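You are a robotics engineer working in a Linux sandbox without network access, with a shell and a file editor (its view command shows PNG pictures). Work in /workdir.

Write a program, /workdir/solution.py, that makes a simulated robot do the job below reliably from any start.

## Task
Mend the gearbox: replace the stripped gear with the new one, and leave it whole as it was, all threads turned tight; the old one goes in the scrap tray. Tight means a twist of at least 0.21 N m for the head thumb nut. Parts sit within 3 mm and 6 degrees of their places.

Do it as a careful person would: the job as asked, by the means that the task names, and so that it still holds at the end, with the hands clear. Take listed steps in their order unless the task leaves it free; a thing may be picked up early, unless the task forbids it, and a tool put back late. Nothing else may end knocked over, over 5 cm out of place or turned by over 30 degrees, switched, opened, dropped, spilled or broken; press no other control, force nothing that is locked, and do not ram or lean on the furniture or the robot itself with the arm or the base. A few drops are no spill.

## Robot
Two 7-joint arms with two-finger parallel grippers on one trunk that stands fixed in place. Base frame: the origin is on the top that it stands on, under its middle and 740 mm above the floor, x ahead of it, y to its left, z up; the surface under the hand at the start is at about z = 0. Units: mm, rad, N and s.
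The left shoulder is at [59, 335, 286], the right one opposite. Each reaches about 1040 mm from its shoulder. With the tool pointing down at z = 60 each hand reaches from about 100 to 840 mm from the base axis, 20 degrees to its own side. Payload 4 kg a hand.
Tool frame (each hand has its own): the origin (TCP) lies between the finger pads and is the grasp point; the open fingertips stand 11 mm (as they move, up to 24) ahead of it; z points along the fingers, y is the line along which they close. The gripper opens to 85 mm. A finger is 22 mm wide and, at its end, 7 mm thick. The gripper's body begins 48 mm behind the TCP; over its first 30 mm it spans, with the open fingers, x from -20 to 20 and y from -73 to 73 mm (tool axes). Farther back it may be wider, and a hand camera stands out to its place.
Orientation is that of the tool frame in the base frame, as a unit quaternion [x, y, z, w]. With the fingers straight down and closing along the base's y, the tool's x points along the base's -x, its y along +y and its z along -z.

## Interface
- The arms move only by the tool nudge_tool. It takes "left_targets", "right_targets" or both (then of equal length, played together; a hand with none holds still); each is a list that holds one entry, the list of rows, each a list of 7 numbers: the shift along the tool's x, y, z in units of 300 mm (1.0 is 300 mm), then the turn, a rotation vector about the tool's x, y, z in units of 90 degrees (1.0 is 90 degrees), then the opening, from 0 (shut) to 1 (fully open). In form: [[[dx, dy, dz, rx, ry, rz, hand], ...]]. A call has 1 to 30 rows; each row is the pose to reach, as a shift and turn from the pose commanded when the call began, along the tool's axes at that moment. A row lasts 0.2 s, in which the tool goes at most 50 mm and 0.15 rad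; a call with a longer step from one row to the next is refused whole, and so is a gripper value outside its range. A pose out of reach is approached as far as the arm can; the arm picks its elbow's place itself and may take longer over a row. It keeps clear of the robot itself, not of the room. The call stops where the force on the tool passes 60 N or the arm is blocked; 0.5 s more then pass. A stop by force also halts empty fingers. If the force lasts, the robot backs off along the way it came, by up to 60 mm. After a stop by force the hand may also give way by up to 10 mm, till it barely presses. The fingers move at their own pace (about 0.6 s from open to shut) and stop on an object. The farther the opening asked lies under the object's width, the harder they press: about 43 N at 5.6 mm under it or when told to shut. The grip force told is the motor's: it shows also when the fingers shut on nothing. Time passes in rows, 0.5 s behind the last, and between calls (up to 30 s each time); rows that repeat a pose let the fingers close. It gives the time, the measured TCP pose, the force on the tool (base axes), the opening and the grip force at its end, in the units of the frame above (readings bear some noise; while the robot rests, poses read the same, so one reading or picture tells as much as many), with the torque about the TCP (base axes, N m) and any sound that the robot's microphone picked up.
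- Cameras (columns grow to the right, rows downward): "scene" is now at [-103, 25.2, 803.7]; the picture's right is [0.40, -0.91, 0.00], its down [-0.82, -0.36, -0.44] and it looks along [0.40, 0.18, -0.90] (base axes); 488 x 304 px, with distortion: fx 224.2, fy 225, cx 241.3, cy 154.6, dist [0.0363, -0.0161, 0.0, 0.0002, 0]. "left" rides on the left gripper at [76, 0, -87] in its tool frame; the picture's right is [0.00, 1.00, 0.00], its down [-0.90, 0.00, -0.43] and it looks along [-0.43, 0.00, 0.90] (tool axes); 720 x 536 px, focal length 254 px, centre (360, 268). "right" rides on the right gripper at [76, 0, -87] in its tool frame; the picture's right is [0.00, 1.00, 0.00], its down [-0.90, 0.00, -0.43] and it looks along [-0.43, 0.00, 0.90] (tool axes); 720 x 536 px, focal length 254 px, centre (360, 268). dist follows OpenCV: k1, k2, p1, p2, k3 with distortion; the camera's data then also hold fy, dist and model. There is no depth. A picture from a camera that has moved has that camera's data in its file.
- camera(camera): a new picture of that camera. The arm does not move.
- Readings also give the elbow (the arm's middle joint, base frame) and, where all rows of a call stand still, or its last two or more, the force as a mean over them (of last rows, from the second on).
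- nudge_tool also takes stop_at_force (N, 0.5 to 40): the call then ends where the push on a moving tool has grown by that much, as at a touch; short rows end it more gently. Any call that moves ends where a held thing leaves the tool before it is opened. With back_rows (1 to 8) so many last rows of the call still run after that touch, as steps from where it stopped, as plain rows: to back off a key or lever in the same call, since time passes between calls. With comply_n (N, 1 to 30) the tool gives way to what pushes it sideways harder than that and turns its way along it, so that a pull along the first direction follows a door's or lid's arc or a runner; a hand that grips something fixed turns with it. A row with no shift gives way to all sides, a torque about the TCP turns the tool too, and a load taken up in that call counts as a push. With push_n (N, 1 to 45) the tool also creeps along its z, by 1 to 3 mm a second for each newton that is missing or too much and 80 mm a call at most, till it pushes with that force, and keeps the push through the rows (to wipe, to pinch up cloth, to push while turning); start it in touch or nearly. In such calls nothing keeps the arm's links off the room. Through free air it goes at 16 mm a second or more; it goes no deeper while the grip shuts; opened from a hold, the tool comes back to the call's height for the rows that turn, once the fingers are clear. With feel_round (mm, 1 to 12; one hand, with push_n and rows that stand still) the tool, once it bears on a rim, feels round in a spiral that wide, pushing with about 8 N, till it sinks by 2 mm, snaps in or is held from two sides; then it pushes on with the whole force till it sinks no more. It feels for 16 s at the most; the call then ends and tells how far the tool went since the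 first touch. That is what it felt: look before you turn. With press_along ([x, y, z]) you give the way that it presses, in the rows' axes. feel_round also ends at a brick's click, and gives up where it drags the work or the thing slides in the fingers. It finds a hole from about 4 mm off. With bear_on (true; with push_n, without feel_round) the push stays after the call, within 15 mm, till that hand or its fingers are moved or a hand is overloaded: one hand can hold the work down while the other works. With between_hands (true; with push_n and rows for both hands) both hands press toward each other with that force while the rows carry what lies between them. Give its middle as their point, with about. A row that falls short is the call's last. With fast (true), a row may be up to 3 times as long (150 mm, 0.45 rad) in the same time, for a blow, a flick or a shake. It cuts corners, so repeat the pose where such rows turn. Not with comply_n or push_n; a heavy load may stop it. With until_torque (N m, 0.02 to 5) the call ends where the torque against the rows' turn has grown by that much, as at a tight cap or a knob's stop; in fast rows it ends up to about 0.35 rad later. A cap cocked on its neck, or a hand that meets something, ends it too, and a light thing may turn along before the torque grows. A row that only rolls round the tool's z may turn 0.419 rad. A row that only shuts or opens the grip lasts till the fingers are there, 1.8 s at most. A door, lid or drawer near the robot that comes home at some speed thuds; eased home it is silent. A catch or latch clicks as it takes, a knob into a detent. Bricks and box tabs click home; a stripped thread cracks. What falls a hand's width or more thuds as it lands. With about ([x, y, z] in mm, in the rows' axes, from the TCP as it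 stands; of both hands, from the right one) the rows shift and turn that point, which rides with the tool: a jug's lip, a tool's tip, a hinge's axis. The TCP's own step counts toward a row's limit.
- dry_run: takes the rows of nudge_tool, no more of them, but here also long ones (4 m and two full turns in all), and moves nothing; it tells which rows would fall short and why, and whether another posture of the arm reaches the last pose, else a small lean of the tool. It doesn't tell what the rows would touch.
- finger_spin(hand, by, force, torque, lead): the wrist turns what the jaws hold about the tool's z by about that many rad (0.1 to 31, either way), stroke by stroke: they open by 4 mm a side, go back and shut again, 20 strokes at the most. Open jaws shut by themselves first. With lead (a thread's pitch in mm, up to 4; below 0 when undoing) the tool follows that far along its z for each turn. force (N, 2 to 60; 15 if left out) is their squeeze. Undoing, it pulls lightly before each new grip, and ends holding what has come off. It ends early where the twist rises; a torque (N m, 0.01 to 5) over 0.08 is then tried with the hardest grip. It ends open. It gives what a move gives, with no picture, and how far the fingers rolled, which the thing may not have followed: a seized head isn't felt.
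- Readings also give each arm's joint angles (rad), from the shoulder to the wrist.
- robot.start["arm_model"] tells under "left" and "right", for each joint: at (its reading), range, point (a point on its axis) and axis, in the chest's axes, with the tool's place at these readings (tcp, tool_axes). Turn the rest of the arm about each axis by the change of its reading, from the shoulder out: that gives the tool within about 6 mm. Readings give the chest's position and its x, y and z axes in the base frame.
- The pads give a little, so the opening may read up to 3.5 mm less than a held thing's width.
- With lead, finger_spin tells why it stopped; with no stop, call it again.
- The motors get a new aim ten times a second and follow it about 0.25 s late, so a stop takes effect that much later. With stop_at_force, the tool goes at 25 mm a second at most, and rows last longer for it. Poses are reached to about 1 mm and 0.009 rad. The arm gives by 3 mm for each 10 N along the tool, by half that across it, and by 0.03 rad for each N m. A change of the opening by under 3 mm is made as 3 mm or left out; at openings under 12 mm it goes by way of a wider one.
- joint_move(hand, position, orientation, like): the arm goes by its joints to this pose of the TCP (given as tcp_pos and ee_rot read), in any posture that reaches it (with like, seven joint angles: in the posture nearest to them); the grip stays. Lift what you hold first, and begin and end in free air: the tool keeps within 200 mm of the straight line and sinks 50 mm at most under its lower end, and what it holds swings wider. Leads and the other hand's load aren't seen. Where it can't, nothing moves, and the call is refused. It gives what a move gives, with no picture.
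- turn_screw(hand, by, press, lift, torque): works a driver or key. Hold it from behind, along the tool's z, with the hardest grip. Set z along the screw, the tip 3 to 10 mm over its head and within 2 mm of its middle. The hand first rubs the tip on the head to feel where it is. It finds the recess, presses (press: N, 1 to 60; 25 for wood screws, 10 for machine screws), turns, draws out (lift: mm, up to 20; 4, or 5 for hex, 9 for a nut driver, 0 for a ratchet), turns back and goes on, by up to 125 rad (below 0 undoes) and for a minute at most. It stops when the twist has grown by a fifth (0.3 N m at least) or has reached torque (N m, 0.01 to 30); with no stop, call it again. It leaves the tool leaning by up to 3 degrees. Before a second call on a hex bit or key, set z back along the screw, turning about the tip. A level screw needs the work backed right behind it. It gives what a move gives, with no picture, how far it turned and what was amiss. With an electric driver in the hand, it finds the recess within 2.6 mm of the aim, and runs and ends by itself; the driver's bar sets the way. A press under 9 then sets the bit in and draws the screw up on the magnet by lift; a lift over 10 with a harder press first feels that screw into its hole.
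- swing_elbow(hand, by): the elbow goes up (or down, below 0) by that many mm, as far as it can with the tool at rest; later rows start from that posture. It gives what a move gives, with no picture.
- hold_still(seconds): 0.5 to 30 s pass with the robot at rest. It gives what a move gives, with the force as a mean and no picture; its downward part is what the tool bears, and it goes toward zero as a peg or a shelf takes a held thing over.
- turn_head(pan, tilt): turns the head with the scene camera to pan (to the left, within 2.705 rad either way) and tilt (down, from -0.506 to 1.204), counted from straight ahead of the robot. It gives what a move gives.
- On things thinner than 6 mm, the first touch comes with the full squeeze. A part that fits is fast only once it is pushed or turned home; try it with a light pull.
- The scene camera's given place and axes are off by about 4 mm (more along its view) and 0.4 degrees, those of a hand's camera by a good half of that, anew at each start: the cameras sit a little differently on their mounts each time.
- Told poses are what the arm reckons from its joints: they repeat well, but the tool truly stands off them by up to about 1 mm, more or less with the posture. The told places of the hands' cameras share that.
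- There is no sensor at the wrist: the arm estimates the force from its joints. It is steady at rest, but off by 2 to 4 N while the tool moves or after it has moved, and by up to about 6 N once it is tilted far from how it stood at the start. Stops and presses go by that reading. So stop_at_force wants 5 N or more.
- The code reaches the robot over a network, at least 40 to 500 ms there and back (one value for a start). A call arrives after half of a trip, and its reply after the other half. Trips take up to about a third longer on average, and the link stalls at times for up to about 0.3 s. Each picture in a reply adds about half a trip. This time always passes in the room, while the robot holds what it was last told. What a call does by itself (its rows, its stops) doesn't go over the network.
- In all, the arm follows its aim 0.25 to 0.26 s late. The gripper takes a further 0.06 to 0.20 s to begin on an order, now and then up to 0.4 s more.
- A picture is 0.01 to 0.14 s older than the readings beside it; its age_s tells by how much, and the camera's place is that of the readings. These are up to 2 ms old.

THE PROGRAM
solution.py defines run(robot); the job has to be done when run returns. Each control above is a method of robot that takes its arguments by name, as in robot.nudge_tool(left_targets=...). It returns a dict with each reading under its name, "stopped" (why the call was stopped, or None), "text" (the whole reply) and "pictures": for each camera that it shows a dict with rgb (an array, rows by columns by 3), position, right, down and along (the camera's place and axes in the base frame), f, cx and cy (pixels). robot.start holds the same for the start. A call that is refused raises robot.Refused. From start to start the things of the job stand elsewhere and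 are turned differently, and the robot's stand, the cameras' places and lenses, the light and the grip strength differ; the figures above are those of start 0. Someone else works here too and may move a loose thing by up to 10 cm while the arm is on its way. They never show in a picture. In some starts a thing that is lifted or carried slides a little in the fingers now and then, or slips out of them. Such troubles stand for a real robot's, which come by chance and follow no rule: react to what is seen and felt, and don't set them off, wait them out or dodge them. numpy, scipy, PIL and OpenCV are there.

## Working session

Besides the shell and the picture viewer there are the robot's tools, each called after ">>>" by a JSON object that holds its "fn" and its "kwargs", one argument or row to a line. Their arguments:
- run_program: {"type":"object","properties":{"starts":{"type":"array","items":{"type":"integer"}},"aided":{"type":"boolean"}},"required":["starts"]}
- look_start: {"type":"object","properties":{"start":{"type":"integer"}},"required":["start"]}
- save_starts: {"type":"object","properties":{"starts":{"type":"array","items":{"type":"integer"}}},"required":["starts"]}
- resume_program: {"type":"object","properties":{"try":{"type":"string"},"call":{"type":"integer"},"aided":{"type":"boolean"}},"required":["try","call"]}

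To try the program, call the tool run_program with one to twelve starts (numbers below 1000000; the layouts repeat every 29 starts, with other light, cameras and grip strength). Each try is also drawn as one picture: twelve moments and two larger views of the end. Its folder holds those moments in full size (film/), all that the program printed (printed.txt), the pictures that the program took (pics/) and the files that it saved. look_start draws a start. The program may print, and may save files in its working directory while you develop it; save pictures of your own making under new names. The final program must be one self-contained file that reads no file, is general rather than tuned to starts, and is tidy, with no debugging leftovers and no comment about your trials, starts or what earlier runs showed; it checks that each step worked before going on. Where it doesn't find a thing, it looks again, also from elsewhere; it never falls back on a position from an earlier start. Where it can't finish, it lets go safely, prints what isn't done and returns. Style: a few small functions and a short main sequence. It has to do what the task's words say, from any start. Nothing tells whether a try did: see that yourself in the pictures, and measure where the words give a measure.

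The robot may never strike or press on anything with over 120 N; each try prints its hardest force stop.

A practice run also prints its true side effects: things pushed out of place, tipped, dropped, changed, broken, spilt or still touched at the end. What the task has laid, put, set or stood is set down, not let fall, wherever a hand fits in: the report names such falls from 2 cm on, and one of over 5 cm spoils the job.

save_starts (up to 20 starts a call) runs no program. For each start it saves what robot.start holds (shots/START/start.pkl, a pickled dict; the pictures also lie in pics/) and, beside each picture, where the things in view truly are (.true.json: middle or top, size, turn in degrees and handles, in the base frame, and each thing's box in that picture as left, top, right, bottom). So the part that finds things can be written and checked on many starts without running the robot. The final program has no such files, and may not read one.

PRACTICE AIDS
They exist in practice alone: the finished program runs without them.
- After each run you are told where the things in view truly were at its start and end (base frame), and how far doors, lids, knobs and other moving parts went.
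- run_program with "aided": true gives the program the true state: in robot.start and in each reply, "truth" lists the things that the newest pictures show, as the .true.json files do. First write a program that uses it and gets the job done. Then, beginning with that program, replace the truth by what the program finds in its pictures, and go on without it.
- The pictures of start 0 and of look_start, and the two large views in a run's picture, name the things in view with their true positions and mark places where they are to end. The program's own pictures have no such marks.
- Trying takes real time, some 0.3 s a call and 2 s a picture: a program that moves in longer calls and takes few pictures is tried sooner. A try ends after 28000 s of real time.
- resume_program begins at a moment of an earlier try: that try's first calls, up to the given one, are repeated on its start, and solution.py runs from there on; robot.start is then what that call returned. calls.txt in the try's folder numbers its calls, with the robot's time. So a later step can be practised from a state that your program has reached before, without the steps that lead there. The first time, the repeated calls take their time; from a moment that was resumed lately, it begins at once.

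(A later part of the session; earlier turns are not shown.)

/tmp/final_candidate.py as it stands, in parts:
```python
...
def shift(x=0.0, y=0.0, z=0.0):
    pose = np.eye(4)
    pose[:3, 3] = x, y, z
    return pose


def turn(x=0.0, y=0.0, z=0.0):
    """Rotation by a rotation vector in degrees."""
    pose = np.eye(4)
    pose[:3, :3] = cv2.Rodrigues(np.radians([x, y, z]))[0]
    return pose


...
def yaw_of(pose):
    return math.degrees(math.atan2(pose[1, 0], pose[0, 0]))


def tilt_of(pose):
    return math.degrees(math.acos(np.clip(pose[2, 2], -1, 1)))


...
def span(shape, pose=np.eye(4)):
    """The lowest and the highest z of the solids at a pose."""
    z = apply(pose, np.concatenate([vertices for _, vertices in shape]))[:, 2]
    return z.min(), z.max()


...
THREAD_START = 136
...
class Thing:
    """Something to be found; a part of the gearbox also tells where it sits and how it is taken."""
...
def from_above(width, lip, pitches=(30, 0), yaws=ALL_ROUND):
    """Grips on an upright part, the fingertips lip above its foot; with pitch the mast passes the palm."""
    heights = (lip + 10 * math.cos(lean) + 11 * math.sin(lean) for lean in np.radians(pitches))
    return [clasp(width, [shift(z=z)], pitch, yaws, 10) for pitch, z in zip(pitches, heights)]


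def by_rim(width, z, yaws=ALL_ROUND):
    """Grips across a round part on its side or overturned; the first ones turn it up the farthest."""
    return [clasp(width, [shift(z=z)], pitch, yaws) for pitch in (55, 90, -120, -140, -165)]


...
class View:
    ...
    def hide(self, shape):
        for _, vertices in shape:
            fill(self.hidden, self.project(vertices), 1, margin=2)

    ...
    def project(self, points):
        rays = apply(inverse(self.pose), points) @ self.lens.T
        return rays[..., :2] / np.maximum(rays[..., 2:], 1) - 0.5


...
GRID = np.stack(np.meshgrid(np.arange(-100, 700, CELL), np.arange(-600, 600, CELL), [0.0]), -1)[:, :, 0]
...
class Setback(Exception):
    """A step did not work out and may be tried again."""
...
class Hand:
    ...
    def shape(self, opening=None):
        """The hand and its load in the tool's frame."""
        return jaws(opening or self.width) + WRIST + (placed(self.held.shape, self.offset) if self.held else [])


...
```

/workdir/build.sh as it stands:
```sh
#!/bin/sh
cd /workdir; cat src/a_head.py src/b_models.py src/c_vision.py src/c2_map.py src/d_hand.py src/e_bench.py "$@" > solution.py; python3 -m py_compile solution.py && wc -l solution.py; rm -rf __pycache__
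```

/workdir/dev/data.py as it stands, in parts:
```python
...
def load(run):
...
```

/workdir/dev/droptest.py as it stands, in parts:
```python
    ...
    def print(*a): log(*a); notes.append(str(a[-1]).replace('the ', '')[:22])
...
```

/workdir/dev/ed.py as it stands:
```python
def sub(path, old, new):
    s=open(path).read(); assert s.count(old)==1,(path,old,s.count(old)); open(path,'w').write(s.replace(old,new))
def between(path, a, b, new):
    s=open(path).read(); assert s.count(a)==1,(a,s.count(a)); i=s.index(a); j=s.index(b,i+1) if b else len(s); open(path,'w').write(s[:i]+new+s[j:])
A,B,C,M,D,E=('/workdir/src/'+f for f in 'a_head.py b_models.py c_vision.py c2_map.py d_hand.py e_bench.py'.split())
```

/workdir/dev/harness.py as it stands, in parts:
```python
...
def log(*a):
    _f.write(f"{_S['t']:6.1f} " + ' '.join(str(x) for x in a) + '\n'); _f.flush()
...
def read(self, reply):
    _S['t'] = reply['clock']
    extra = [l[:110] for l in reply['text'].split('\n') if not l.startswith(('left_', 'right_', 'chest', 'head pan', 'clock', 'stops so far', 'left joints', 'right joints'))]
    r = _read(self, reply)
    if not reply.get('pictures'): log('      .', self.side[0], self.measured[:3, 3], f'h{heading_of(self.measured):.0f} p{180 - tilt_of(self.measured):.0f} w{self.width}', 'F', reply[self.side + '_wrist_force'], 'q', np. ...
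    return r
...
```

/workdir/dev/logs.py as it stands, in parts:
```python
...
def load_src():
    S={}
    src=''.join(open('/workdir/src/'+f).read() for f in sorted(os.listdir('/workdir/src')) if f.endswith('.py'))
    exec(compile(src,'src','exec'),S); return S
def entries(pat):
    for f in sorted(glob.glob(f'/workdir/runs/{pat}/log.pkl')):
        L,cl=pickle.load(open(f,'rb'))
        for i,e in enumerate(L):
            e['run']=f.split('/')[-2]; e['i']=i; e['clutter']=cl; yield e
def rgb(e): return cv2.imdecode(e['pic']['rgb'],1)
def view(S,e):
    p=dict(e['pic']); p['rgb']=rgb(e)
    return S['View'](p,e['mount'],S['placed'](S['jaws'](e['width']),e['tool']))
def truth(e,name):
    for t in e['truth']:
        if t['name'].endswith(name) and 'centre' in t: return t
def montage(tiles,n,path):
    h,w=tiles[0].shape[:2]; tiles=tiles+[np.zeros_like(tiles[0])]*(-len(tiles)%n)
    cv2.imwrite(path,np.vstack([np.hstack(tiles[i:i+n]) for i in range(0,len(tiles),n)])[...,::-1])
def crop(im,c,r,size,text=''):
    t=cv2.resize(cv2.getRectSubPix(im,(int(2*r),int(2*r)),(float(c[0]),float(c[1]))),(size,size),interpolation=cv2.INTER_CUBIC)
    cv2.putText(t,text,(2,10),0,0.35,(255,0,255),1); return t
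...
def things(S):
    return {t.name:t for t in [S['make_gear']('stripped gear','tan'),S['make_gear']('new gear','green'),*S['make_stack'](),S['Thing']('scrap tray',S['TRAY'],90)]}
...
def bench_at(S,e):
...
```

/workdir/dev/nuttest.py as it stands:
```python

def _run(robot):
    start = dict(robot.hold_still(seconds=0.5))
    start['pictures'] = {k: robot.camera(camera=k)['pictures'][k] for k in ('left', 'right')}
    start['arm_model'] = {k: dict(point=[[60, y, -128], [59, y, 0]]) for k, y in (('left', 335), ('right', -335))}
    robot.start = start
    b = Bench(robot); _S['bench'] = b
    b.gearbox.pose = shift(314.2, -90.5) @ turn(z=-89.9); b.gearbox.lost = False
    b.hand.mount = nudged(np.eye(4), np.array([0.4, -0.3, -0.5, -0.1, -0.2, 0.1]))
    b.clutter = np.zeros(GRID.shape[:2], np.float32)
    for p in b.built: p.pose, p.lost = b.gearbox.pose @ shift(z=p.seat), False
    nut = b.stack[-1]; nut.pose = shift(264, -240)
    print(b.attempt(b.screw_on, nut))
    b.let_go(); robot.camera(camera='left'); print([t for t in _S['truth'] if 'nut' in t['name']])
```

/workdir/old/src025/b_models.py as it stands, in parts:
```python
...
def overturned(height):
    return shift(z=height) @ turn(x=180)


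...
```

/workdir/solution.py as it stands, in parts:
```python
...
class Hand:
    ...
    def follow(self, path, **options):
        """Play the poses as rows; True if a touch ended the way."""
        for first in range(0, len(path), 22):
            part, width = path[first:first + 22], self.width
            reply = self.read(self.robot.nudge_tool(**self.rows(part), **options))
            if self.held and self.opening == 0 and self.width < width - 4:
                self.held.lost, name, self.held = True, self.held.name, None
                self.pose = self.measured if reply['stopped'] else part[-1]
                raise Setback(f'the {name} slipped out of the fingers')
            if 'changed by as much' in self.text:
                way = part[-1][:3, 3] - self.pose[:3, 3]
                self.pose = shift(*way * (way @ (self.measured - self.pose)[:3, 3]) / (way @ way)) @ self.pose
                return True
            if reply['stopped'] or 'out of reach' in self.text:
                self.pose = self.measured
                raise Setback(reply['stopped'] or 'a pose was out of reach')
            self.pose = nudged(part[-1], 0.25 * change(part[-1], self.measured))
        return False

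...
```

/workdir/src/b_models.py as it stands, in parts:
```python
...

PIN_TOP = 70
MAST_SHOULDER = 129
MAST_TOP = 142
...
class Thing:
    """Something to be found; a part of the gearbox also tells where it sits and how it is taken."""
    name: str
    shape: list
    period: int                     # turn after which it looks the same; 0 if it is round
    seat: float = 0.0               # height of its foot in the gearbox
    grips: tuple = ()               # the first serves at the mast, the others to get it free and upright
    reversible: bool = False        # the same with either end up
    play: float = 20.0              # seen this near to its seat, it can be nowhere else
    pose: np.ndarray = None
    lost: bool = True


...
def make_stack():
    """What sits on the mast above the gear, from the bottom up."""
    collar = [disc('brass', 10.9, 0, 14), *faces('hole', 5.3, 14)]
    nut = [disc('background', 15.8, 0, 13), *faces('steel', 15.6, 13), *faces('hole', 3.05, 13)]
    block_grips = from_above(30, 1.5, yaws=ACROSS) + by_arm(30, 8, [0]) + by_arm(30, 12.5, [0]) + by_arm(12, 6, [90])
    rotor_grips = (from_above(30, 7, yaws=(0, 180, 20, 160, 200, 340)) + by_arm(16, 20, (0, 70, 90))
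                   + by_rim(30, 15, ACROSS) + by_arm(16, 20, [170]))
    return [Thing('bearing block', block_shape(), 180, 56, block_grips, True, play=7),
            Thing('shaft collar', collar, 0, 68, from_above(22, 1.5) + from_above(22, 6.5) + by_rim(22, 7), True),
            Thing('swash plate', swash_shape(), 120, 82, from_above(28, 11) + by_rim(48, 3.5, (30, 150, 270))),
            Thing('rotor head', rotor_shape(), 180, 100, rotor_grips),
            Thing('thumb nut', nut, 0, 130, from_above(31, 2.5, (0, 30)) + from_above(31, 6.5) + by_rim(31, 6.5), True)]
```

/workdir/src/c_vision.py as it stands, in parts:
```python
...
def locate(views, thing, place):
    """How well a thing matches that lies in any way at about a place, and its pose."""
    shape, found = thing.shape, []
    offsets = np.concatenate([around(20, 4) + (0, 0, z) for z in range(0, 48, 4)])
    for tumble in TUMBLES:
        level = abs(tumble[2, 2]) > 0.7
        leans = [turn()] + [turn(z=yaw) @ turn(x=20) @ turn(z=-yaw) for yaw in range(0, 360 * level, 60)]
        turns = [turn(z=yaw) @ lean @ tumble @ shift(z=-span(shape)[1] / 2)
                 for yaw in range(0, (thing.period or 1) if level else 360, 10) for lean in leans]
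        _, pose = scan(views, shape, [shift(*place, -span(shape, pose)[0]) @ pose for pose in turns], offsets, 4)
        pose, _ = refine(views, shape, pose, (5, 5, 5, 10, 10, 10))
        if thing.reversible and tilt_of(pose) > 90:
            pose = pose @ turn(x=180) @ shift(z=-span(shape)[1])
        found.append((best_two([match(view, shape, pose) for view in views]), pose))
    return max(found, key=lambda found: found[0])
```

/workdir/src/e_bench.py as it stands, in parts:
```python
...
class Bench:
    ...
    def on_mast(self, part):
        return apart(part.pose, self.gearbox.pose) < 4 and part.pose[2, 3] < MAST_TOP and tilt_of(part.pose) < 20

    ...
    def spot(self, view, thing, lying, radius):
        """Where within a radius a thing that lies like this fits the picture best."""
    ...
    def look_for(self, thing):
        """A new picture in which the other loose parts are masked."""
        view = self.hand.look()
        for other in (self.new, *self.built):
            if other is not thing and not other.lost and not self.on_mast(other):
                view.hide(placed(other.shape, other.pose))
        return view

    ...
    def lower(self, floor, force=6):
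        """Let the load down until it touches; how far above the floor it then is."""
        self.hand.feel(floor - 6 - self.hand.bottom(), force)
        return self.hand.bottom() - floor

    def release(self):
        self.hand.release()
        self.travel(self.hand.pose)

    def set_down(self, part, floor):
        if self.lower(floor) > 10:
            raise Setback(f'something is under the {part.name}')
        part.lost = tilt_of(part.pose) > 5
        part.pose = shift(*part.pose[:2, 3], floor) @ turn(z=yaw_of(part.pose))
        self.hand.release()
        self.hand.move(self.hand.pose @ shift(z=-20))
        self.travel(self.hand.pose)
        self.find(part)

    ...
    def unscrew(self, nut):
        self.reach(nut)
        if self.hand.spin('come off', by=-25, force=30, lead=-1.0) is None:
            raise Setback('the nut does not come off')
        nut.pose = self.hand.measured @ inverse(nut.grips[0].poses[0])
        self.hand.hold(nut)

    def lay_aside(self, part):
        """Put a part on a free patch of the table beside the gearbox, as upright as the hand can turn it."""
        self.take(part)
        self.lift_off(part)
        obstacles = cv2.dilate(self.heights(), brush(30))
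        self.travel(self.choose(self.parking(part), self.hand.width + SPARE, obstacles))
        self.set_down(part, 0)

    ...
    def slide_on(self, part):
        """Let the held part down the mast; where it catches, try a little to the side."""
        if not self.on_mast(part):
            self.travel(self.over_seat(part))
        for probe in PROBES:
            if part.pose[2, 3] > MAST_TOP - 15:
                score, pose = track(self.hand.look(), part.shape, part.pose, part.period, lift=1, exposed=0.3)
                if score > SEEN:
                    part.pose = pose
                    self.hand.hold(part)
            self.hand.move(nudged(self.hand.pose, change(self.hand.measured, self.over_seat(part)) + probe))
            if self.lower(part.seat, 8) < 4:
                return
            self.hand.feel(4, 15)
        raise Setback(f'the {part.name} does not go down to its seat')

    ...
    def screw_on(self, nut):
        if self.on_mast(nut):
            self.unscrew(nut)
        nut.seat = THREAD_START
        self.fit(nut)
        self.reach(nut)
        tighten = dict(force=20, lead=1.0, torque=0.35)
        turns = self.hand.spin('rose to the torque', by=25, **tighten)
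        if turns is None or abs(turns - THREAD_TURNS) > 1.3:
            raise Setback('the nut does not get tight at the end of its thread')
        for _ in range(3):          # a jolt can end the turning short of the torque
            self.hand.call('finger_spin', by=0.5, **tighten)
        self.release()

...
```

```bash
cd /workdir; cat > dev/flips.py <<'EOF'
import sys; sys.path.insert(0,'/workdir/dev')
from logs import *
S=load_src(); rows=[]
runs=['025_start63','025_start66','027_start82','027_start83','027_start86','027_start87','029_start62','029_start66','037_start86']
E=[e for r in runs for e in entries(r)]
for name,R in (('thumb nut',26),('shaft collar',20),('bearing block',40)):
    for lo,hi in ((0,3),(177,181)):
        c=[]
        for e in E:
            t=truth(e,name)
            if t and lo<=t['tilt']<=hi and t['centre'][2]<10:
                d=np.linalg.norm(np.array(e['pic']['position'])-t['centre']); c.append((d,e,t))
        c.sort(key=lambda x:x[0]); seen={}; tiles=[]
        for d,e,t in c:
            if seen.get(e['run'],0)>=2: continue
            v=view(S,e); p=v.project(np.array(t['centre'],float))
            if not (40<p[0]<680 and 40<p[1]<500) or v.hidden[int(p[1]),int(p[0])]: continue
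            seen[e['run']]=seen.get(e['run'],0)+1
            tiles.append(crop(rgb(e),p,int(R*254/d),210,f"{e['run']} t{t['tilt']} d{d:.0f}"))
            if len(tiles)==6: break
        rows+=tiles+[np.zeros((210,210,3),np.uint8)]*(6-len(tiles))
montage(rows,6,'/tmp/flips.png')
EOF
python3 dev/flips.py
```

```text
(no output)
```

View /tmp/flips.png

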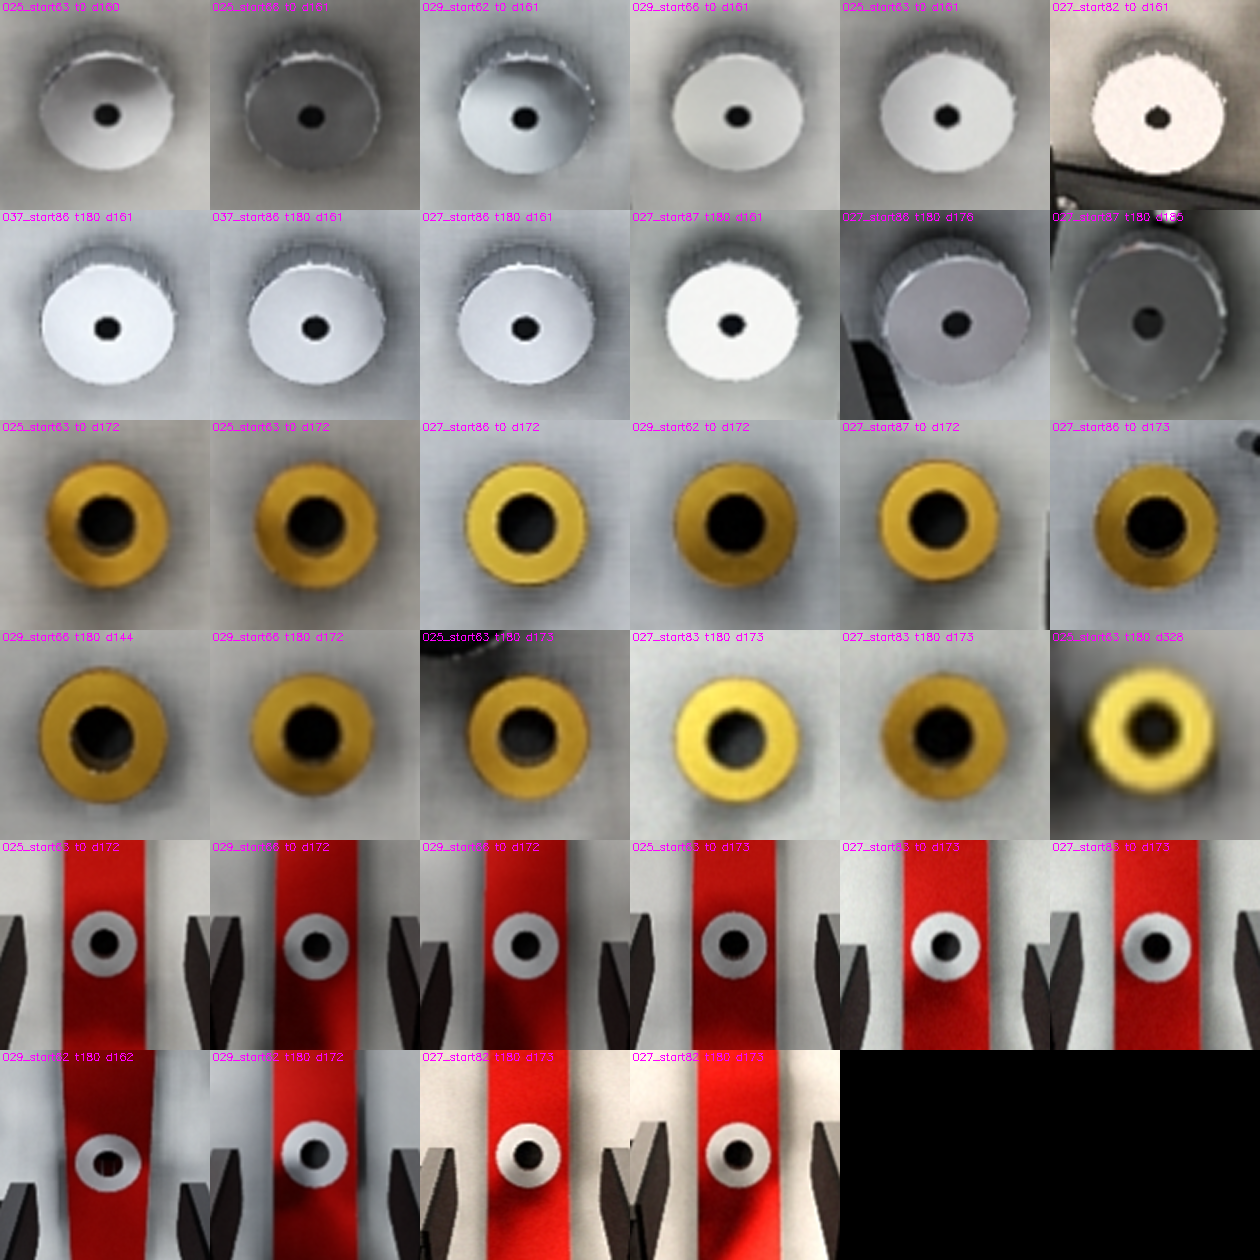

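```bash
cd /workdir; python3 - <<'EOF'
exec(open('/workdir/dev/ed.py').read())
sub(C, """        if thing.reversible and tilt_of(pose) > 90:
            pose = pose @ turn(x=180) @ shift(z=-span(shape)[1])
""", """        if thing.reversible and pose[:3, 2] @ (thing.pose[:3, 2] + (0, 0, 0.3)) < 0:
            pose = overturned(shape, pose)
""")
sub(B, """PIN_TOP = 70
""", """def overturned(shape, pose):
    \"\"\"The pose that has a shape in the same place with its ends changed over.\"\"\"
    return pose @ turn(x=180) @ shift(z=-span(shape)[1])


PIN_TOP = 70
""")
sub(B, "# the same with either end up", "# looks the same with either end up")
sub(E, """        part.pose = shift(*part.pose[:2, 3], floor) @ turn(z=yaw_of(part.pose))
        self.hand.release()
""", """        if not part.lost:
            part.pose = shift(*part.pose[:2, 3], floor) @ turn(z=yaw_of(part.pose))
        self.hand.release()
""")
sub(E, """            if self.lower(part.seat, 8) < 4:
                return
""", """            gap = self.lower(part.seat, 8)
            if gap < -3.5 and part.seat == THREAD_START:
                self.lay_aside(part)
                part.pose = overturned(part.shape, part.pose)
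                raise Setback('the nut slides over its thread, so it is upside down')
            if gap < 4:
                return
""")
sub(E, """            self.unscrew(nut)
        nut.seat""", """            self.unscrew(nut)
            self.lay_aside(nut)
        nut.seat""")
EOF
./build.sh dev/harness.py dev/nuttest.py
```

```text
1255 solution.py
```

>>> {"fn": "resume_program", "kwargs": {
  "try": "027_start86",
  "call": 63,
  "aided": true
}}

```text
start 86: the program ran to its end; ended at 881 s after 331 calls; force stops 0; side effects: none; picture: runs/038_start86/film.png
truly, at the start (base frame, mm): new gear middle [293.0, 164.0, 12.0], turned 117.0 degrees; bearing block middle [315.0, -90.0, 62.0], turned -90.0 degrees; swash plate middle [310.0, -90.0, 91.0], turned -90.0 degrees; rotor head middle [315.0, -90.0, 115.0], turned -90.0 degrees; head thumb nut middle [315.0, -90.0, 136.0], turned -90.0 degrees; stripped gear middle [315.0, -90.0, 44.0], turned -90.0 degrees; scrap tray top [347.0, 352.0, 4.0], turned -86.0 degrees; tail rotor middle [620.0, 124.0, 541.0], turned to -0.0 degrees (shut 0.0, open 360.0); scrap tray middle [347.0, 352.0, 13.0], turned -86.0 degrees; leaflet middle [516.0, 8.0, 133.0], turned -82.0 degrees; blue tool box lid middle [623.0, -445.0, 270.0], turned to -0.0 degrees (shut 0.0, open 100.0)
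truly, at the end (base frame, mm): new gear middle [291.0, 164.0, 12.0], turned 116.0 degrees; bearing block middle [315.0, -90.0, 62.0], turned -90.0 degrees; swash plate middle [310.0, -90.0, 91.0], turned -90.0 degrees; rotor head middle [315.0, -89.0, 115.0], turned -91.0 degrees; head thumb nut middle [169.0, -26.0, 15.0], turned 176.0 degrees; stripped gear middle [315.0, -90.0, 44.0], turned -90.0 degrees; scrap tray top [347.0, 352.0, 4.0], turned -86.0 degrees; blue tool box lid middle [623.0, -445.0, 270.0], turned to -0.0 degrees (shut 0.0, open 100.0); scrap tray middle [347.0, 352.0, 13.0], turned -86.0 degrees; leaflet middle [516.0, 8.0, 133.0], turned -82.0 degrees; folded orange t-shirt middle [320.0, -473.0, 31.0], turned -89.0 degrees; tail rotor middle [620.0, 124.0, 541.0], turned to -0.0 degrees (shut 0.0, open 360.0); folded orange t-shirt middle [328.0, -468.0, 10.0], turned -91.0 degrees; blue tool box middle [631.0, -448.0, 115.0], turned 65.0 degrees
truly, parts that move: tail rotor turns from 0 (shut) to 360 (open) degrees: -0 at the start, -0 to -0 on the way, -0 at the end; blue tool box lid turns from 0 (shut) to 100 (open) degrees: -0 at the start, -0 to -0 on the way, -0 at the end
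371 Setback: the nut slides over its thread, so it is upside down
597 Setback: the thumb nut does not come to stand upright
727 Setback: the fingers cannot get at the thumb nut
776 Setback: the fingers missed the thumb nut
833 Setback: the fingers missed the thumb nut
870 Setback: the fingers missed the thumb nut
870 False
881 [{'name': 'head thumb nut', 'centre': [169.0, -26.0, 15.0], 'size': [32.0, 32.0, 13.0], 'yaw': 176.0, 'tilt': 90, 'foot_top_z': [-6.0, 36.0]}]
```

```bash
cd /workdir; grep -E "rolled|Setback|see thumb|lower|grip|study|^ *[0-9.]+ (SE|LAY|LET|FIT)" runs/038_start86/verbose.txt | sed -E 's/q \[[^]]*\]//; s/ERR.*//; s/thumb nut//' | cut -c1-150 | head -90
```

```text
 341.3 FIT 
 341.3    grip 0 lean 0
 345.1    see  True [ 263.6 -240.1    0. ] y0.0 t0 true [264.0, -240.0, 7.0] -10.0 tilt 180 
 358.1    lower -> -5.9
 358.1 LAY_ASIDE 
 367.6    lower -> 0.1
 371.4    see  True [185.5 -42.3   0. ] y-0.5 t0 true [187.0, -43.0, 7.0] -12.0 tilt 180 
 371.4 Setback: the nut slides over its thread, so it is upside down
 371.4 LET_GO
 381.4 FIT 
 381.4 SEARCH 
 399.2    study #4 0.99  [185.9 -43.6] [185.8 -43.8  15.2] y-0.0 t179 true [187.0, -43.0, 7.0] -12.0 tilt 180 
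 399.2    grip 8 lean 15
 405.0    see  True [185.5 -43.5  15.2] y-0.0 t179 true [187.0, -43.0, 7.0] -12.0 tilt 180 
 410.5 LAY_ASIDE 
 421.2    lower -> -1.1
 425.2 SEARCH 
 442.9    study #9 0.99  [184.  27.] [183.8  26.6  14.3] y0.5 t179 true [184.0, 28.0, 7.0] 68.0 tilt 180 
 442.9    grip 8 lean 16
 448.5    see  True [183.1  27.1  14.3] y0.5 t179 true [184.0, 28.0, 7.0] 68.0 tilt 180 
 454.2 LAY_ASIDE 
 466.2    lower -> -0.9
 470.4 SEARCH 
 488.3    study #14 0.99  [181.3  26.1] [181.1  25.5  14.1] y-1.4 t179 true [182.0, 27.0, 7.0] -164.0 tilt 180 
 488.3    grip 8 lean 16
 494.1    see  True [180.6  26.3  14.1] y-1.4 t179 true [182.0, 27.0, 7.0] -164.0 tilt 180 
 499.9 LAY_ASIDE 
 511.4    lower -> -2.6
 515.5 SEARCH 
 533.2    study #19 0.99  [171. -11.] [170.8 -11.5  14.1] y-2.4 t179 true [171.0, -10.0, 7.0] -69.0 tilt 180 
 533.2    grip 8 lean 15
 538.9    see  True [170.  -10.7  14.1] y-2.4 t179 true [171.0, -10.0, 7.0] -69.0 tilt 180 
 545.0 LAY_ASIDE 
 557.4    lower -> -1.6
 561.5 SEARCH 
 572.0    study #24 0.00  [187.4  19.6] [186.2   6.2  18.3] y89.0 t115 true [188.0, 20.0, 7.0] 21.0 tilt 180 
 597.2    study #26 0.66  [294.  161.2] [293.7 163.1  25.2] y-2.4 t176 true [188.0, 20.0, 7.0] 21.0 tilt 180 
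 597.2 Setback: the  does not come to stand upright
 597.2 LET_GO
 608.9 SEARCH 
 624.4    study #30 0.99  [187.3  18.7] [187.4  19.   14.9] y-2.1 t179 true [188.0, 20.0, 7.0] 21.0 tilt 180 
 624.4 FIT 
 624.4    grip 8 lean 16
 630.1    see  True [186.6  19.7  14.9] y-2.1 t179 true [188.0, 20.0, 7.0] 21.0 tilt 180 
 636.2 LAY_ASIDE 
 647.5    lower -> -0.1
 651.5 SEARCH 
 669.5    study #35 0.99  [185.2  28.7] [185.2  28.1  14.5] y-2.4 t178 true [186.0, 29.0, 7.0] 127.0 tilt 180 
 669.5    grip 8 lean 16
 674.9    see  True [184.8  28.8  14.5] y-2.4 t178 true [186.0, 29.0, 7.0] 127.0 tilt 180 
 680.4 LAY_ASIDE 
 691.7    lower -> -1.3
 695.7 SEARCH 
 712.7    study #40 0.55  [ 291.6 -131.3] [ 293.5 -152.6   11.9] y159.4 t94 true [169.0, -26.0, 15.0] 176.0 tilt 90 
 726.8    study #44 0.63  [-19.3 -37.9] [ -3.2 -39.4  15.7] y-0.7 t32 true [169.0, -26.0, 15.0] 176.0 tilt 90 
 726.8 Setback: the fingers cannot get at the 
 726.8 LET_GO
 742.4 FIT 
 742.4 SEARCH 
 764.2    study #47 0.69  [293.  161.3] [293.9 162.8  11.4] y-1.7 t3 true [169.0, -26.0, 15.0] 176.0 tilt 90 
 764.2    grip 0 lean 3
 770.4    see  True [295.2 163.6  11.4] y-1.7 t3 true [169.0, -26.0, 15.0] 176.0 tilt 90 
 775.7 Setback: the fingers missed the 
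 775.7 LET_GO
 786.6 FIT 
 786.6 SEARCH 
 800.9    study #52 0.67  [294.8 163.1] [295.7 163.7  11.2] y-1.8 t4 true [169.0, -26.0, 15.0] 176.0 tilt 90 
 800.9    grip 0 lean 4
 806.6    see  False [295.7 163.7  11.2] y-1.8 t4 true [169.0, -26.0, 15.0] 176.0 tilt 90 
 806.6 SEARCH 
 822.1    study #57 0.67  [295.7 163.9] [295.7 163.1  11. ] y-1.7 t2 true [169.0, -26.0, 15.0] 176.0 tilt 90 
 822.1    grip 0 lean 2
 828.4    see  True [293.2 162.2  11. ] y-1.7 t2 true [169.0, -26.0, 15.0] 176.0 tilt 90 
 833.2 Setback: the fingers missed the 
 833.2 LET_GO
 844.0 FIT 
 844.0 SEARCH 
 858.4    study #62 0.69  [293.9 163.6] [293.7 163.2  11.1] y-2.0 t3 true [169.0, -26.0, 15.0] 176.0 tilt 90 
 858.4    grip 0 lean 3
 864.9    see  True [291.2 161.6  11.1] y-2.0 t3 true [169.0, -26.0, 15.0] 176.0 tilt 90 
 869.7 Setback: the fingers missed the 
 869.7 LET_GO
```

```bash
cd /workdir; python3 - <<'EOF'
exec(open('/workdir/dev/ed.py').read())
sub(B, """    return [Thing('bearing block',""", """    nut_grips = from_above(31, 2.5, (0, 30)) + from_above(31, 6.5) + by_rim(31, 6.5)[:2] + by_rim(31, -1)[2:]
    return [Thing('bearing block',""")
sub(B, "from_above(31, 2.5, (0, 30)) + from_above(31, 6.5) + by_rim(31, 6.5), True)]", "nut_grips, True)]")
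sub('/workdir/dev/nuttest.py', "    b.clutter = np.zeros(GRID.shape[:2], np.float32)\n", """    L, b.clutter = pickle.load(open('/workdir/runs/027_start86/log.pkl', 'rb')) if False else (None, np.frombuffer(__import__('zlib').decompress(__import__('base64').b64decode(CLUTTER)), np.uint8).reshape(GRID.shape[:2]).astype(np.float32))
    b.new.pose, b.new.lost, b.tray.pose, b.tray.lost = shift(293, 164), False, shift(347, 352) @ turn(z=-86), False
""")
import pickle, zlib, base64, numpy as np
L, c = pickle.load(open('/workdir/runs/027_start86/log.pkl', 'rb'))
open('/workdir/dev/clutter86.py', 'w').write('\nCLUTTER = %r\n' % base64.b64encode(zlib.compress(c.astype(np.uint8).tobytes())))
EOF
./build.sh dev/harness.py dev/clutter86.py dev/nuttest.py
```

```text
1259 solution.py
```

>>> {"fn": "resume_program", "kwargs": {
  "try": "027_start86",
  "call": 63,
  "aided": true
}}

```text
start 86: the program ran to its end; ended at 718 s after 231 calls; force stops 0; side effects: none; picture: runs/039_start86/film.png
truly, at the start (base frame, mm): new gear middle [293.0, 164.0, 12.0], turned 117.0 degrees; bearing block middle [315.0, -90.0, 62.0], turned -90.0 degrees; swash plate middle [310.0, -90.0, 91.0], turned -90.0 degrees; rotor head middle [315.0, -90.0, 115.0], turned -90.0 degrees; head thumb nut middle [315.0, -90.0, 136.0], turned -90.0 degrees; stripped gear middle [315.0, -90.0, 44.0], turned -90.0 degrees; scrap tray top [347.0, 352.0, 4.0], turned -86.0 degrees; tail rotor middle [620.0, 124.0, 541.0], turned to -0.0 degrees (shut 0.0, open 360.0); scrap tray middle [347.0, 352.0, 13.0], turned -86.0 degrees; leaflet middle [516.0, 8.0, 133.0], turned -82.0 degrees; blue tool box lid middle [623.0, -445.0, 270.0], turned to -0.0 degrees (shut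 0.0, open 100.0)
truly, at the end (base frame, mm): new gear middle [293.0, 164.0, 12.0], turned 117.0 degrees; bearing block middle [315.0, -90.0, 62.0], turned -90.0 degrees; swash plate middle [310.0, -90.0, 91.0], turned -90.0 degrees; rotor head middle [315.0, -89.0, 115.0], turned -91.0 degrees; head thumb nut middle [187.0, 34.0, 15.0], turned 0.0 degrees; stripped gear middle [315.0, -90.0, 44.0], turned -90.0 degrees; scrap tray top [347.0, 352.0, 4.0], turned -86.0 degrees; blue tool box lid middle [623.0, -445.0, 270.0], turned to -0.0 degrees (shut 0.0, open 100.0); scrap tray middle [347.0, 352.0, 13.0], turned -86.0 degrees; folded orange t-shirt middle [320.0, -473.0, 31.0], turned -89.0 degrees; tail rotor middle [620.0, 124.0, 541.0], turned to -0.0 degrees (shut 0.0, open 360.0); leaflet middle [572.0, 15.0, 133.0], turned -68.0 degrees; folded orange t-shirt middle [328.0, -468.0, 10.0], turned -91.0 degrees; blue tool box middle [631.0, -448.0, 115.0], turned 65.0 degrees
truly, parts that move: tail rotor turns from 0 (shut) to 360 (open) degrees: -0 at the start, -0 to -0 on the way, -0 at the end; blue tool box lid turns from 0 (shut) to 100 (open) degrees: -0 at the start, -0 to -0 on the way, -0 at the end
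372 Setback: the nut slides over its thread, so it is upside down
448 Setback: the fingers cannot get at the thumb nut
594 Setback: the fingers cannot get at the thumb nut
621 Setback: the fingers cannot get at the thumb nut
654 Setback: the fingers cannot get at the thumb nut
706 Setback: the fingers cannot get at the thumb nut
706 False
717 [{'name': 'head thumb nut', 'centre': [187.0, 34.0, 15.0], 'size': [32.0, 32.0, 13.0], 'yaw': 0.0, 'tilt': 90, 'foot_top_z': [-6.0, 36.0]}]
```

```bash
cd /workdir; grep -E "rolled|Setback|see thumb|lower|grip|study|^ *[0-9.]+ (SE|LAY|LET|FIT)" runs/039_start86/verbose.txt | sed -E 's/q \[[^]]*\]//; s/ERR.*//; s/thumb nut//' | cut -c1-150 | head -70
```

```text
 341.3 FIT 
 341.3    grip 0 lean 0
 345.2    see  True [ 263.6 -240.1    0. ] y0.0 t0 true [264.0, -240.0, 7.0] -10.0 tilt 180 
 358.3    lower -> -5.9
 358.3 LAY_ASIDE 
 368.0    lower -> 0.4
 371.7    see  True [185.6 -42.7   0. ] y-0.5 t0 no truth
 371.7 Setback: the nut slides over its thread, so it is upside down
 371.7 LET_GO
 381.8 FIT 
 381.8 SEARCH 
 399.8    study #4 0.99  [186.1 -43.9] [186.  -44.   15.1] y-0.2 t180 no truth 19s
 399.8    grip 6 lean 60
 406.1    see  True [187.3 -43.6  15.1] y-0.2 t180 no truth
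 415.1 LAY_ASIDE 
 426.6    lower -> -3.0
 430.6 SEARCH 
 448.1    study #9 0.55  [284.  -62.8] [288.1 -47.4  45.7] y5.8 t7 true [187.0, 34.0, 15.0] 0.0 tilt 90 
 448.1 Setback: the fingers cannot get at the 
 448.1 LET_GO
 458.9 SEARCH 
 476.2    study #13 0.46  [296.9 -59.1] [278.2 -59.6  47. ] y0.3 t29 true [187.0, 34.0, 15.0] 0.0 tilt 90 
 492.9    study #17 0.65  [185.1  28.9] [186.9  16.7  11.1] y17.9 t36 true [187.0, 34.0, 15.0] 0.0 tilt 90 
 492.9 FIT 
 492.9    grip 1 lean 17
 501.5    see  False [186.9  16.7  11.1] y17.9 t36 true [187.0, 34.0, 15.0] 0.0 tilt 90 
 501.5 SEARCH 
 521.3    study #22 0.51  [283.9 -63.2] [289.6 -48.   48.6] y5.6 t13 true [187.0, 34.0, 15.0] 0.0 tilt 90 
 538.7    study #26 0.45  [248.  -39.4] [260.4 -38.5  50.3] y7.7 t35 true [187.0, 34.0, 15.0] 0.0 tilt 90 
 569.0    study #30 0.19  [ 586.9 -248.6] [ 598.  -262.    56.5] y-0.4 t24 true [187.0, 34.0, 15.0] 0.0 tilt 90 
 593.8    study #34 0.61  [ 280.4 -126.8] [ 299.4 -136.3   16.3] y2.9 t22 true [187.0, 34.0, 15.0] 0.0 tilt 90 
 593.8 Setback: the fingers cannot get at the 
 593.8 LET_GO
 603.8 FIT 
 603.8 SEARCH 
 621.3    study #38 0.61  [356.5 -96.6] [ 369.2 -100.5   12.3] y10.4 t45 true [187.0, 34.0, 15.0] 0.0 tilt 90 
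 621.3 Setback: the fingers cannot get at the 
 621.3 LET_GO
 631.4 FIT 
 631.4 SEARCH 
 648.2    study #42 0.64  [ 364.9 -156.1] [ 357.4 -156.4   10.9] y-3.3 t21 true [187.0, 34.0, 15.0] 0.0 tilt 90 
 648.2    grip 0 lean 21
 654.5    see  True [ 291.1 -156.4   10.9] y-3.3 t21 true [187.0, 34.0, 15.0] 0.0 tilt 90 
 654.5 Setback: the fingers cannot get at the 
 654.5 LET_GO
 663.1 FIT 
 663.1 SEARCH 
 681.8    study #47 0.50  [354.9 -98.1] [ 337.  -110.    26.7] y7.2 t27 true [187.0, 34.0, 15.0] 0.0 tilt 90 
 699.4    study #51 0.68  [ 361.8 -156.4] [ 359.8 -151.2    5. ] y3.5 t36 true [187.0, 34.0, 15.0] 0.0 tilt 90 
 699.4    grip 1 lean 7
 706.5    see  True [296.1 -65.5   5. ] y3.5 t36 true [187.0, 34.0, 15.0] 0.0 tilt 90 
 706.5 Setback: the fingers cannot get at the 
 706.5 LET_GO
```

```bash
cd /workdir; cat > dev/edge.py <<'EOF'
import sys; sys.path.insert(0,'/workdir/dev')
from logs import *
S=load_src(); tiles=[]; T=things(S); nut=T['thumb nut']; cnt={}
for e in entries('0[23]*'):
    t=truth(e,'thumb nut')
    if t and 70<t['tilt']<110:
        d=np.linalg.norm(np.array(e['pic']['position'])-t['centre'])
        key=e['run'],tuple(np.round(np.array(e['pic']['position'])/30))
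        if d>380 or key in cnt or sum(k[0]==e['run'] for k in cnt)>=8: continue
        v=view(S,e); p=v.project(np.array(t['centre'],float))
        if not (20<p[0]<700 and 20<p[1]<516) or v.hidden[int(p[1]),int(p[0])]: continue
        cnt[key]=1
        best=max((S['match'](v,nut.shape,S['shift'](*t['centre'])@S['turn'](z=y)@S['turn'](x=90)@S['shift'](z=-6.5)),y) for y in range(0,180,5))
        tiles.append(crop(rgb(e),p,max(12,int(34*254/d)),160,f"{e['run'][:3]}_{e['run'][-2:]} #{e['i']} d{d:.0f} {best[0]:.2f}"))
print(len(tiles)); montage(tiles[:48],8,'/tmp/edge.png')
EOF
python3 dev/edge.py
```

```text
46
```

View /tmp/edge.png

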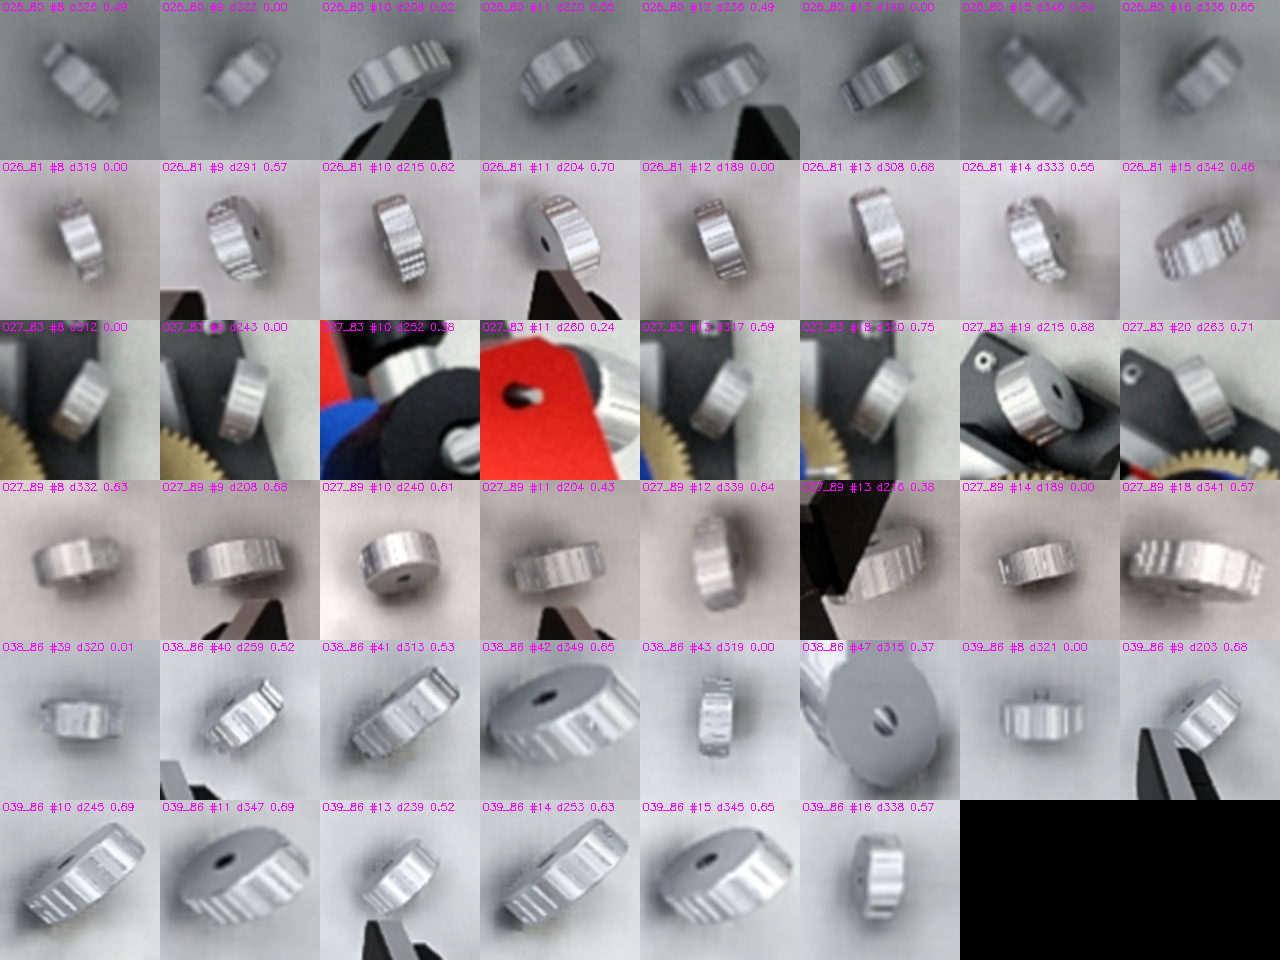

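```bash
cd /workdir; for d in runs/0[01]* runs/02[0-8]*; do [ -f $d/solution.py ] || continue; grep -q "N_DROPS\|def _drop" $d/solution.py && continue; n=$(wc -l < $d/calls.txt); [ $n -lt 120 ] && continue; echo "$d $n $(grep -h -o -E "the [a-z ]+ slipped out" $d/printed.txt | sed 's/the //; s/ slipped out//' | tr '\n' ',')"; done | awk '{n++; if (NF>2) print} END {print n " runs"}'; grep -h "DROP thumb\|DROPPED thumb" runs/*/verbose.txt | cut -c1-130
```

```text
runs/021_start29 347 rotor head,
runs/022_start29 316 stripped gear,
runs/028_start97 244 swash plate,
47 runs
 275.0 DROP thumb nut from [ -42.2 -129.7   59.8] -> (array([ -45.5, -130.3,    7. ]), 0)
 270.1 DROP thumb nut from [ -43.4 -124.5   59.9] -> (array([ -50.1, -138.4,    7. ]), 0)
 262.9 DROPPED thumb nut [ 192 -325    7] t180
 273.9 DROPPED thumb nut [ -95 -129    7] t0
 271.3 DROPPED thumb nut [-95 162   7] t180
 270.1 DROPPED thumb nut [ -44 -170    7] t0
 278.6 DROPPED thumb nut [  -9 -220    7] t180
 286.1 DROPPED thumb nut [-106  -22    7] t180
 283.0 DROPPED thumb nut [-135   58    7] t0
 273.8 DROPPED thumb nut [  42 -129    7] t180
 273.2 DROPPED thumb nut [114 -75   7] t180
 292.1 DROPPED thumb nut [-139  -80    7] t0
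 270.8 DROPPED thumb nut [-97 117  15] t90
 271.9 DROPPED thumb nut [  14 -179   15] t90
 320.3 DROPPED thumb nut [-102 -146    7] t0
 273.1 DROPPED thumb nut [-56 -37  23] t90
 266.2 DROPPED thumb nut [-226  -75    7] t180
 273.5 DROPPED thumb nut [-116 -103    7] t0
 285.8 DROPPED thumb nut [-99  -7   7] t180
 294.0 DROPPED thumb nut [-120   80   11] t16
 266.5 DROPPED thumb nut [  3 -99   7] t0
 283.6 DROPPED thumb nut [  66 -201   15] t90
```

```bash
cd /workdir; nproc; cat > dev/edge2.py <<'EOF'
import sys; sys.path.insert(0,'/workdir/dev')
from logs import *
from multiprocessing import Pool
def work(a):
    variant,e=a
    S=load_src(); b,T=bench_at(S,e); nut=T['thumb nut']; shift,turn=S['shift'],S['turn']
    if variant>=1: nut.shape=[S['disc']('steel',15.6,0,13),*S['faces']('hole',3.05,13)]
    if variant>=2:
        def rating(shown, inside, exposed):
            members = (inside[:, None] == np.unique(inside)).astype(float)
            hits, due = np.nan_to_num(shown) @ members, np.maximum(np.isfinite(shown) @ members, exposed * members.sum(0))
            overall = hits.sum(-1, keepdims=True) / (due.sum(-1, keepdims=True) + 1)
            return np.sqrt(overall[..., 0] * ((hits + 3 * overall) / (due + 3)).min(-1, initial=1))
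        S['rating']=rating
    t=truth(e,'thumb nut'); v=b.look_for(nut); nut.lost=True; out=[]
    if variant>=2: v.hide(S['placed'](S['FRAME'],b.gearbox.pose)+[s for p in b.built if p is not nut and b.on_mast(p) for s in S['placed'](p.shape,p.pose)]+S['placed'](S['TRAY'],b.tray.pose if b.tray.pose is not None else shift(0,900)))
    for way in S['TUMBLES'][:2]:
        s,p=b.spot(v,nut,shift(*t['centre'][:2])@way,200)
        out.append('%.2f%s'%(s,'*' if np.linalg.norm((p@shift(z=6.5))[:2,3]-t['centre'][:2])<8 else ' '))
    return ' '.join(out)
if __name__=='__main__':
    S=load_src(); sel=[]; cnt={}
    for e in entries('0[23][5-9]*'):
        t=truth(e,'thumb nut')
        if not t or t['centre'][2]>16 or 'search' not in e['by'] or 'study' in e['by'] or not e['state']['thumb nut'][1]: continue
        d=np.linalg.norm(np.array(e['pic']['position'])-t['centre']); key=e['run'],70<t['tilt']<110
        v=view(S,e); p=v.project(np.array(t['centre'],float))
        if d>450 or not (20<p[0]<700 and 20<p[1]<516) or v.hidden[int(p[1]),int(p[0])] or cnt.get(key,0)>=(4 if key[1] else 1): continue
        cnt[key]=cnt.get(key,0)+1; sel.append((key[1],e,d))
    sel.sort(key=lambda x:x[0])
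    with Pool(os.cpu_count()) as P: R=[P.map(work,[(k,e) for _,e,_ in sel]) for k in range(3)]
    for i,(k,e,d) in enumerate(sel): print('edge' if k else 'flat',e['run'],e['i'],int(d),' | '.join(r[i] for r in R))
EOF
time OMP_NUM_THREADS=1 python3 dev/edge2.py
```

```text
2
flat 027_start82 8 328 0.73* 0.00  | 0.75* 0.00  | 0.75* 0.50 
flat 027_start84 8 385 0.98* 0.64  | 0.95* 0.54  | 0.95* 0.40 
flat 027_start85 8 327 0.97* 0.00* | 0.98* 0.00* | 0.98* 0.47 
flat 027_start86 8 338 0.76* 0.00  | 0.68* 0.00  | 0.67* 0.22 
flat 027_start87 8 323 0.99* 0.00* | 0.99* 0.00  | 0.99* 0.77 
flat 027_start88 8 329 0.99* 0.00  | 0.99* 0.00  | 0.99* 0.46 
flat 027_start89 44 327 0.72* 0.00* | 0.72* 0.00* | 0.72* 0.47 
flat 029_start60 8 327 0.99* 0.00* | 0.99* 0.00  | 0.99* 0.27 
flat 037_start86 23 328 0.73* 0.00  | 0.69* 0.00  | 0.69* 0.33 
flat 038_start86 3 327 0.96* 0.00  | 0.96* 0.00* | 0.96* 0.64 
edge 027_start89 8 332 0.62* 0.00  | 0.43* 0.60  | 0.43* 0.89*
edge 027_start89 12 339 0.40* 0.52* | 0.31* 0.00  | 0.31* 0.83*
edge 027_start89 24 396 0.86  0.91* | 0.90* 0.94* | 0.90* 0.94*
edge 027_start89 29 402 0.68  0.77  | 0.89* 0.93* | 0.89* 0.93*
edge 038_start86 39 319 0.76  0.00* | 0.67  0.00* | 0.54  0.92 
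edge 038_start86 43 319 0.59  0.00* | 0.42  0.00* | 0.42  0.86 
edge 038_start86 51 381 0.56* 0.78* | 0.51* 0.73* | 0.51* 0.73*
edge 038_start86 56 382 0.77* 0.85* | 0.55* 0.83* | 0.55* 0.83*
edge 039_start86 8 321 0.68  0.00* | 0.60  0.00* | 0.30* 0.50 
edge 039_start86 16 338 0.53* 0.00  | 0.54* 0.00  | 0.54* 0.86*
edge 039_start86 21 321 0.69  0.00* | 0.66  0.00* | 0.52  0.48 
edge 039_start86 25 319 0.67  0.00* | 0.48  0.00* | 0.56  0.92 
real	0m45.754s
user	1m15.302s
sys	0m1.390s
```

```bash
cd /workdir; cat > dev/edge3.py <<'EOF'
import sys; sys.path.insert(0,'/workdir/dev')
from logs import *
S=load_src(); shift,turn=S['shift'],S['turn']; tiles=[]
def rating(shown, inside, exposed):
    members = (inside[:, None] == np.unique(inside)).astype(float)
    hits, due = np.nan_to_num(shown) @ members, np.maximum(np.isfinite(shown) @ members, exposed * members.sum(0))
    overall = hits.sum(-1, keepdims=True) / (due.sum(-1, keepdims=True) + 1)
    return np.sqrt(overall[..., 0] * ((hits + 3 * overall) / (due + 3)).min(-1, initial=1))
S['rating']=rating
for e in entries('0[23][5-9]*'):
    if (e['run'],e['i']) not in (('038_start86',39),('039_start86',8),('039_start86',21),('039_start86',25),('027_start87',8),('038_start86',3)): continue
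    b,T=bench_at(S,e); nut=T['thumb nut']; nut.shape=[S['disc']('steel',15.6,0,13),*S['faces']('hole',3.05,13)]
    t=truth(e,'thumb nut'); v=b.look_for(nut); nut.lost=True
    v.hide(S['placed'](S['FRAME'],b.gearbox.pose)+[s for p in b.built if p is not nut and b.on_mast(p) for s in S['placed'](p.shape,p.pose)]+S['placed'](S['TRAY'],b.tray.pose if b.tray.pose is not None else shift(0,900)))
    s,p=b.spot(v,nut,shift(*t['centre'][:2])@S['TUMBLES'][1],200)
    best=max((S['match'](v,nut.shape,shift(*t['centre'])@turn(z=y)@turn(x=90)@shift(z=-6.5)),y) for y in range(0,180,5))
    im=rgb(e).copy(); 
    for q in v.project(S['apply'](p,S['outline'](v,nut.shape,p,2.0)[0])): cv2.circle(im,tuple(np.round(q).astype(int).tolist()),1,(255,0,255),-1)
    cv2.putText(im,f"{e['run']} {s:.2f} true {best[0]:.2f} {p[:3,3].round()}",(5,25),0,0.8,(255,0,255),2)
    tiles.append(cv2.resize(im,(480,357),interpolation=cv2.INTER_AREA))
montage(tiles,3,'/tmp/edge.png')
EOF
python3 dev/edge3.py
```

```text
(no output)
```

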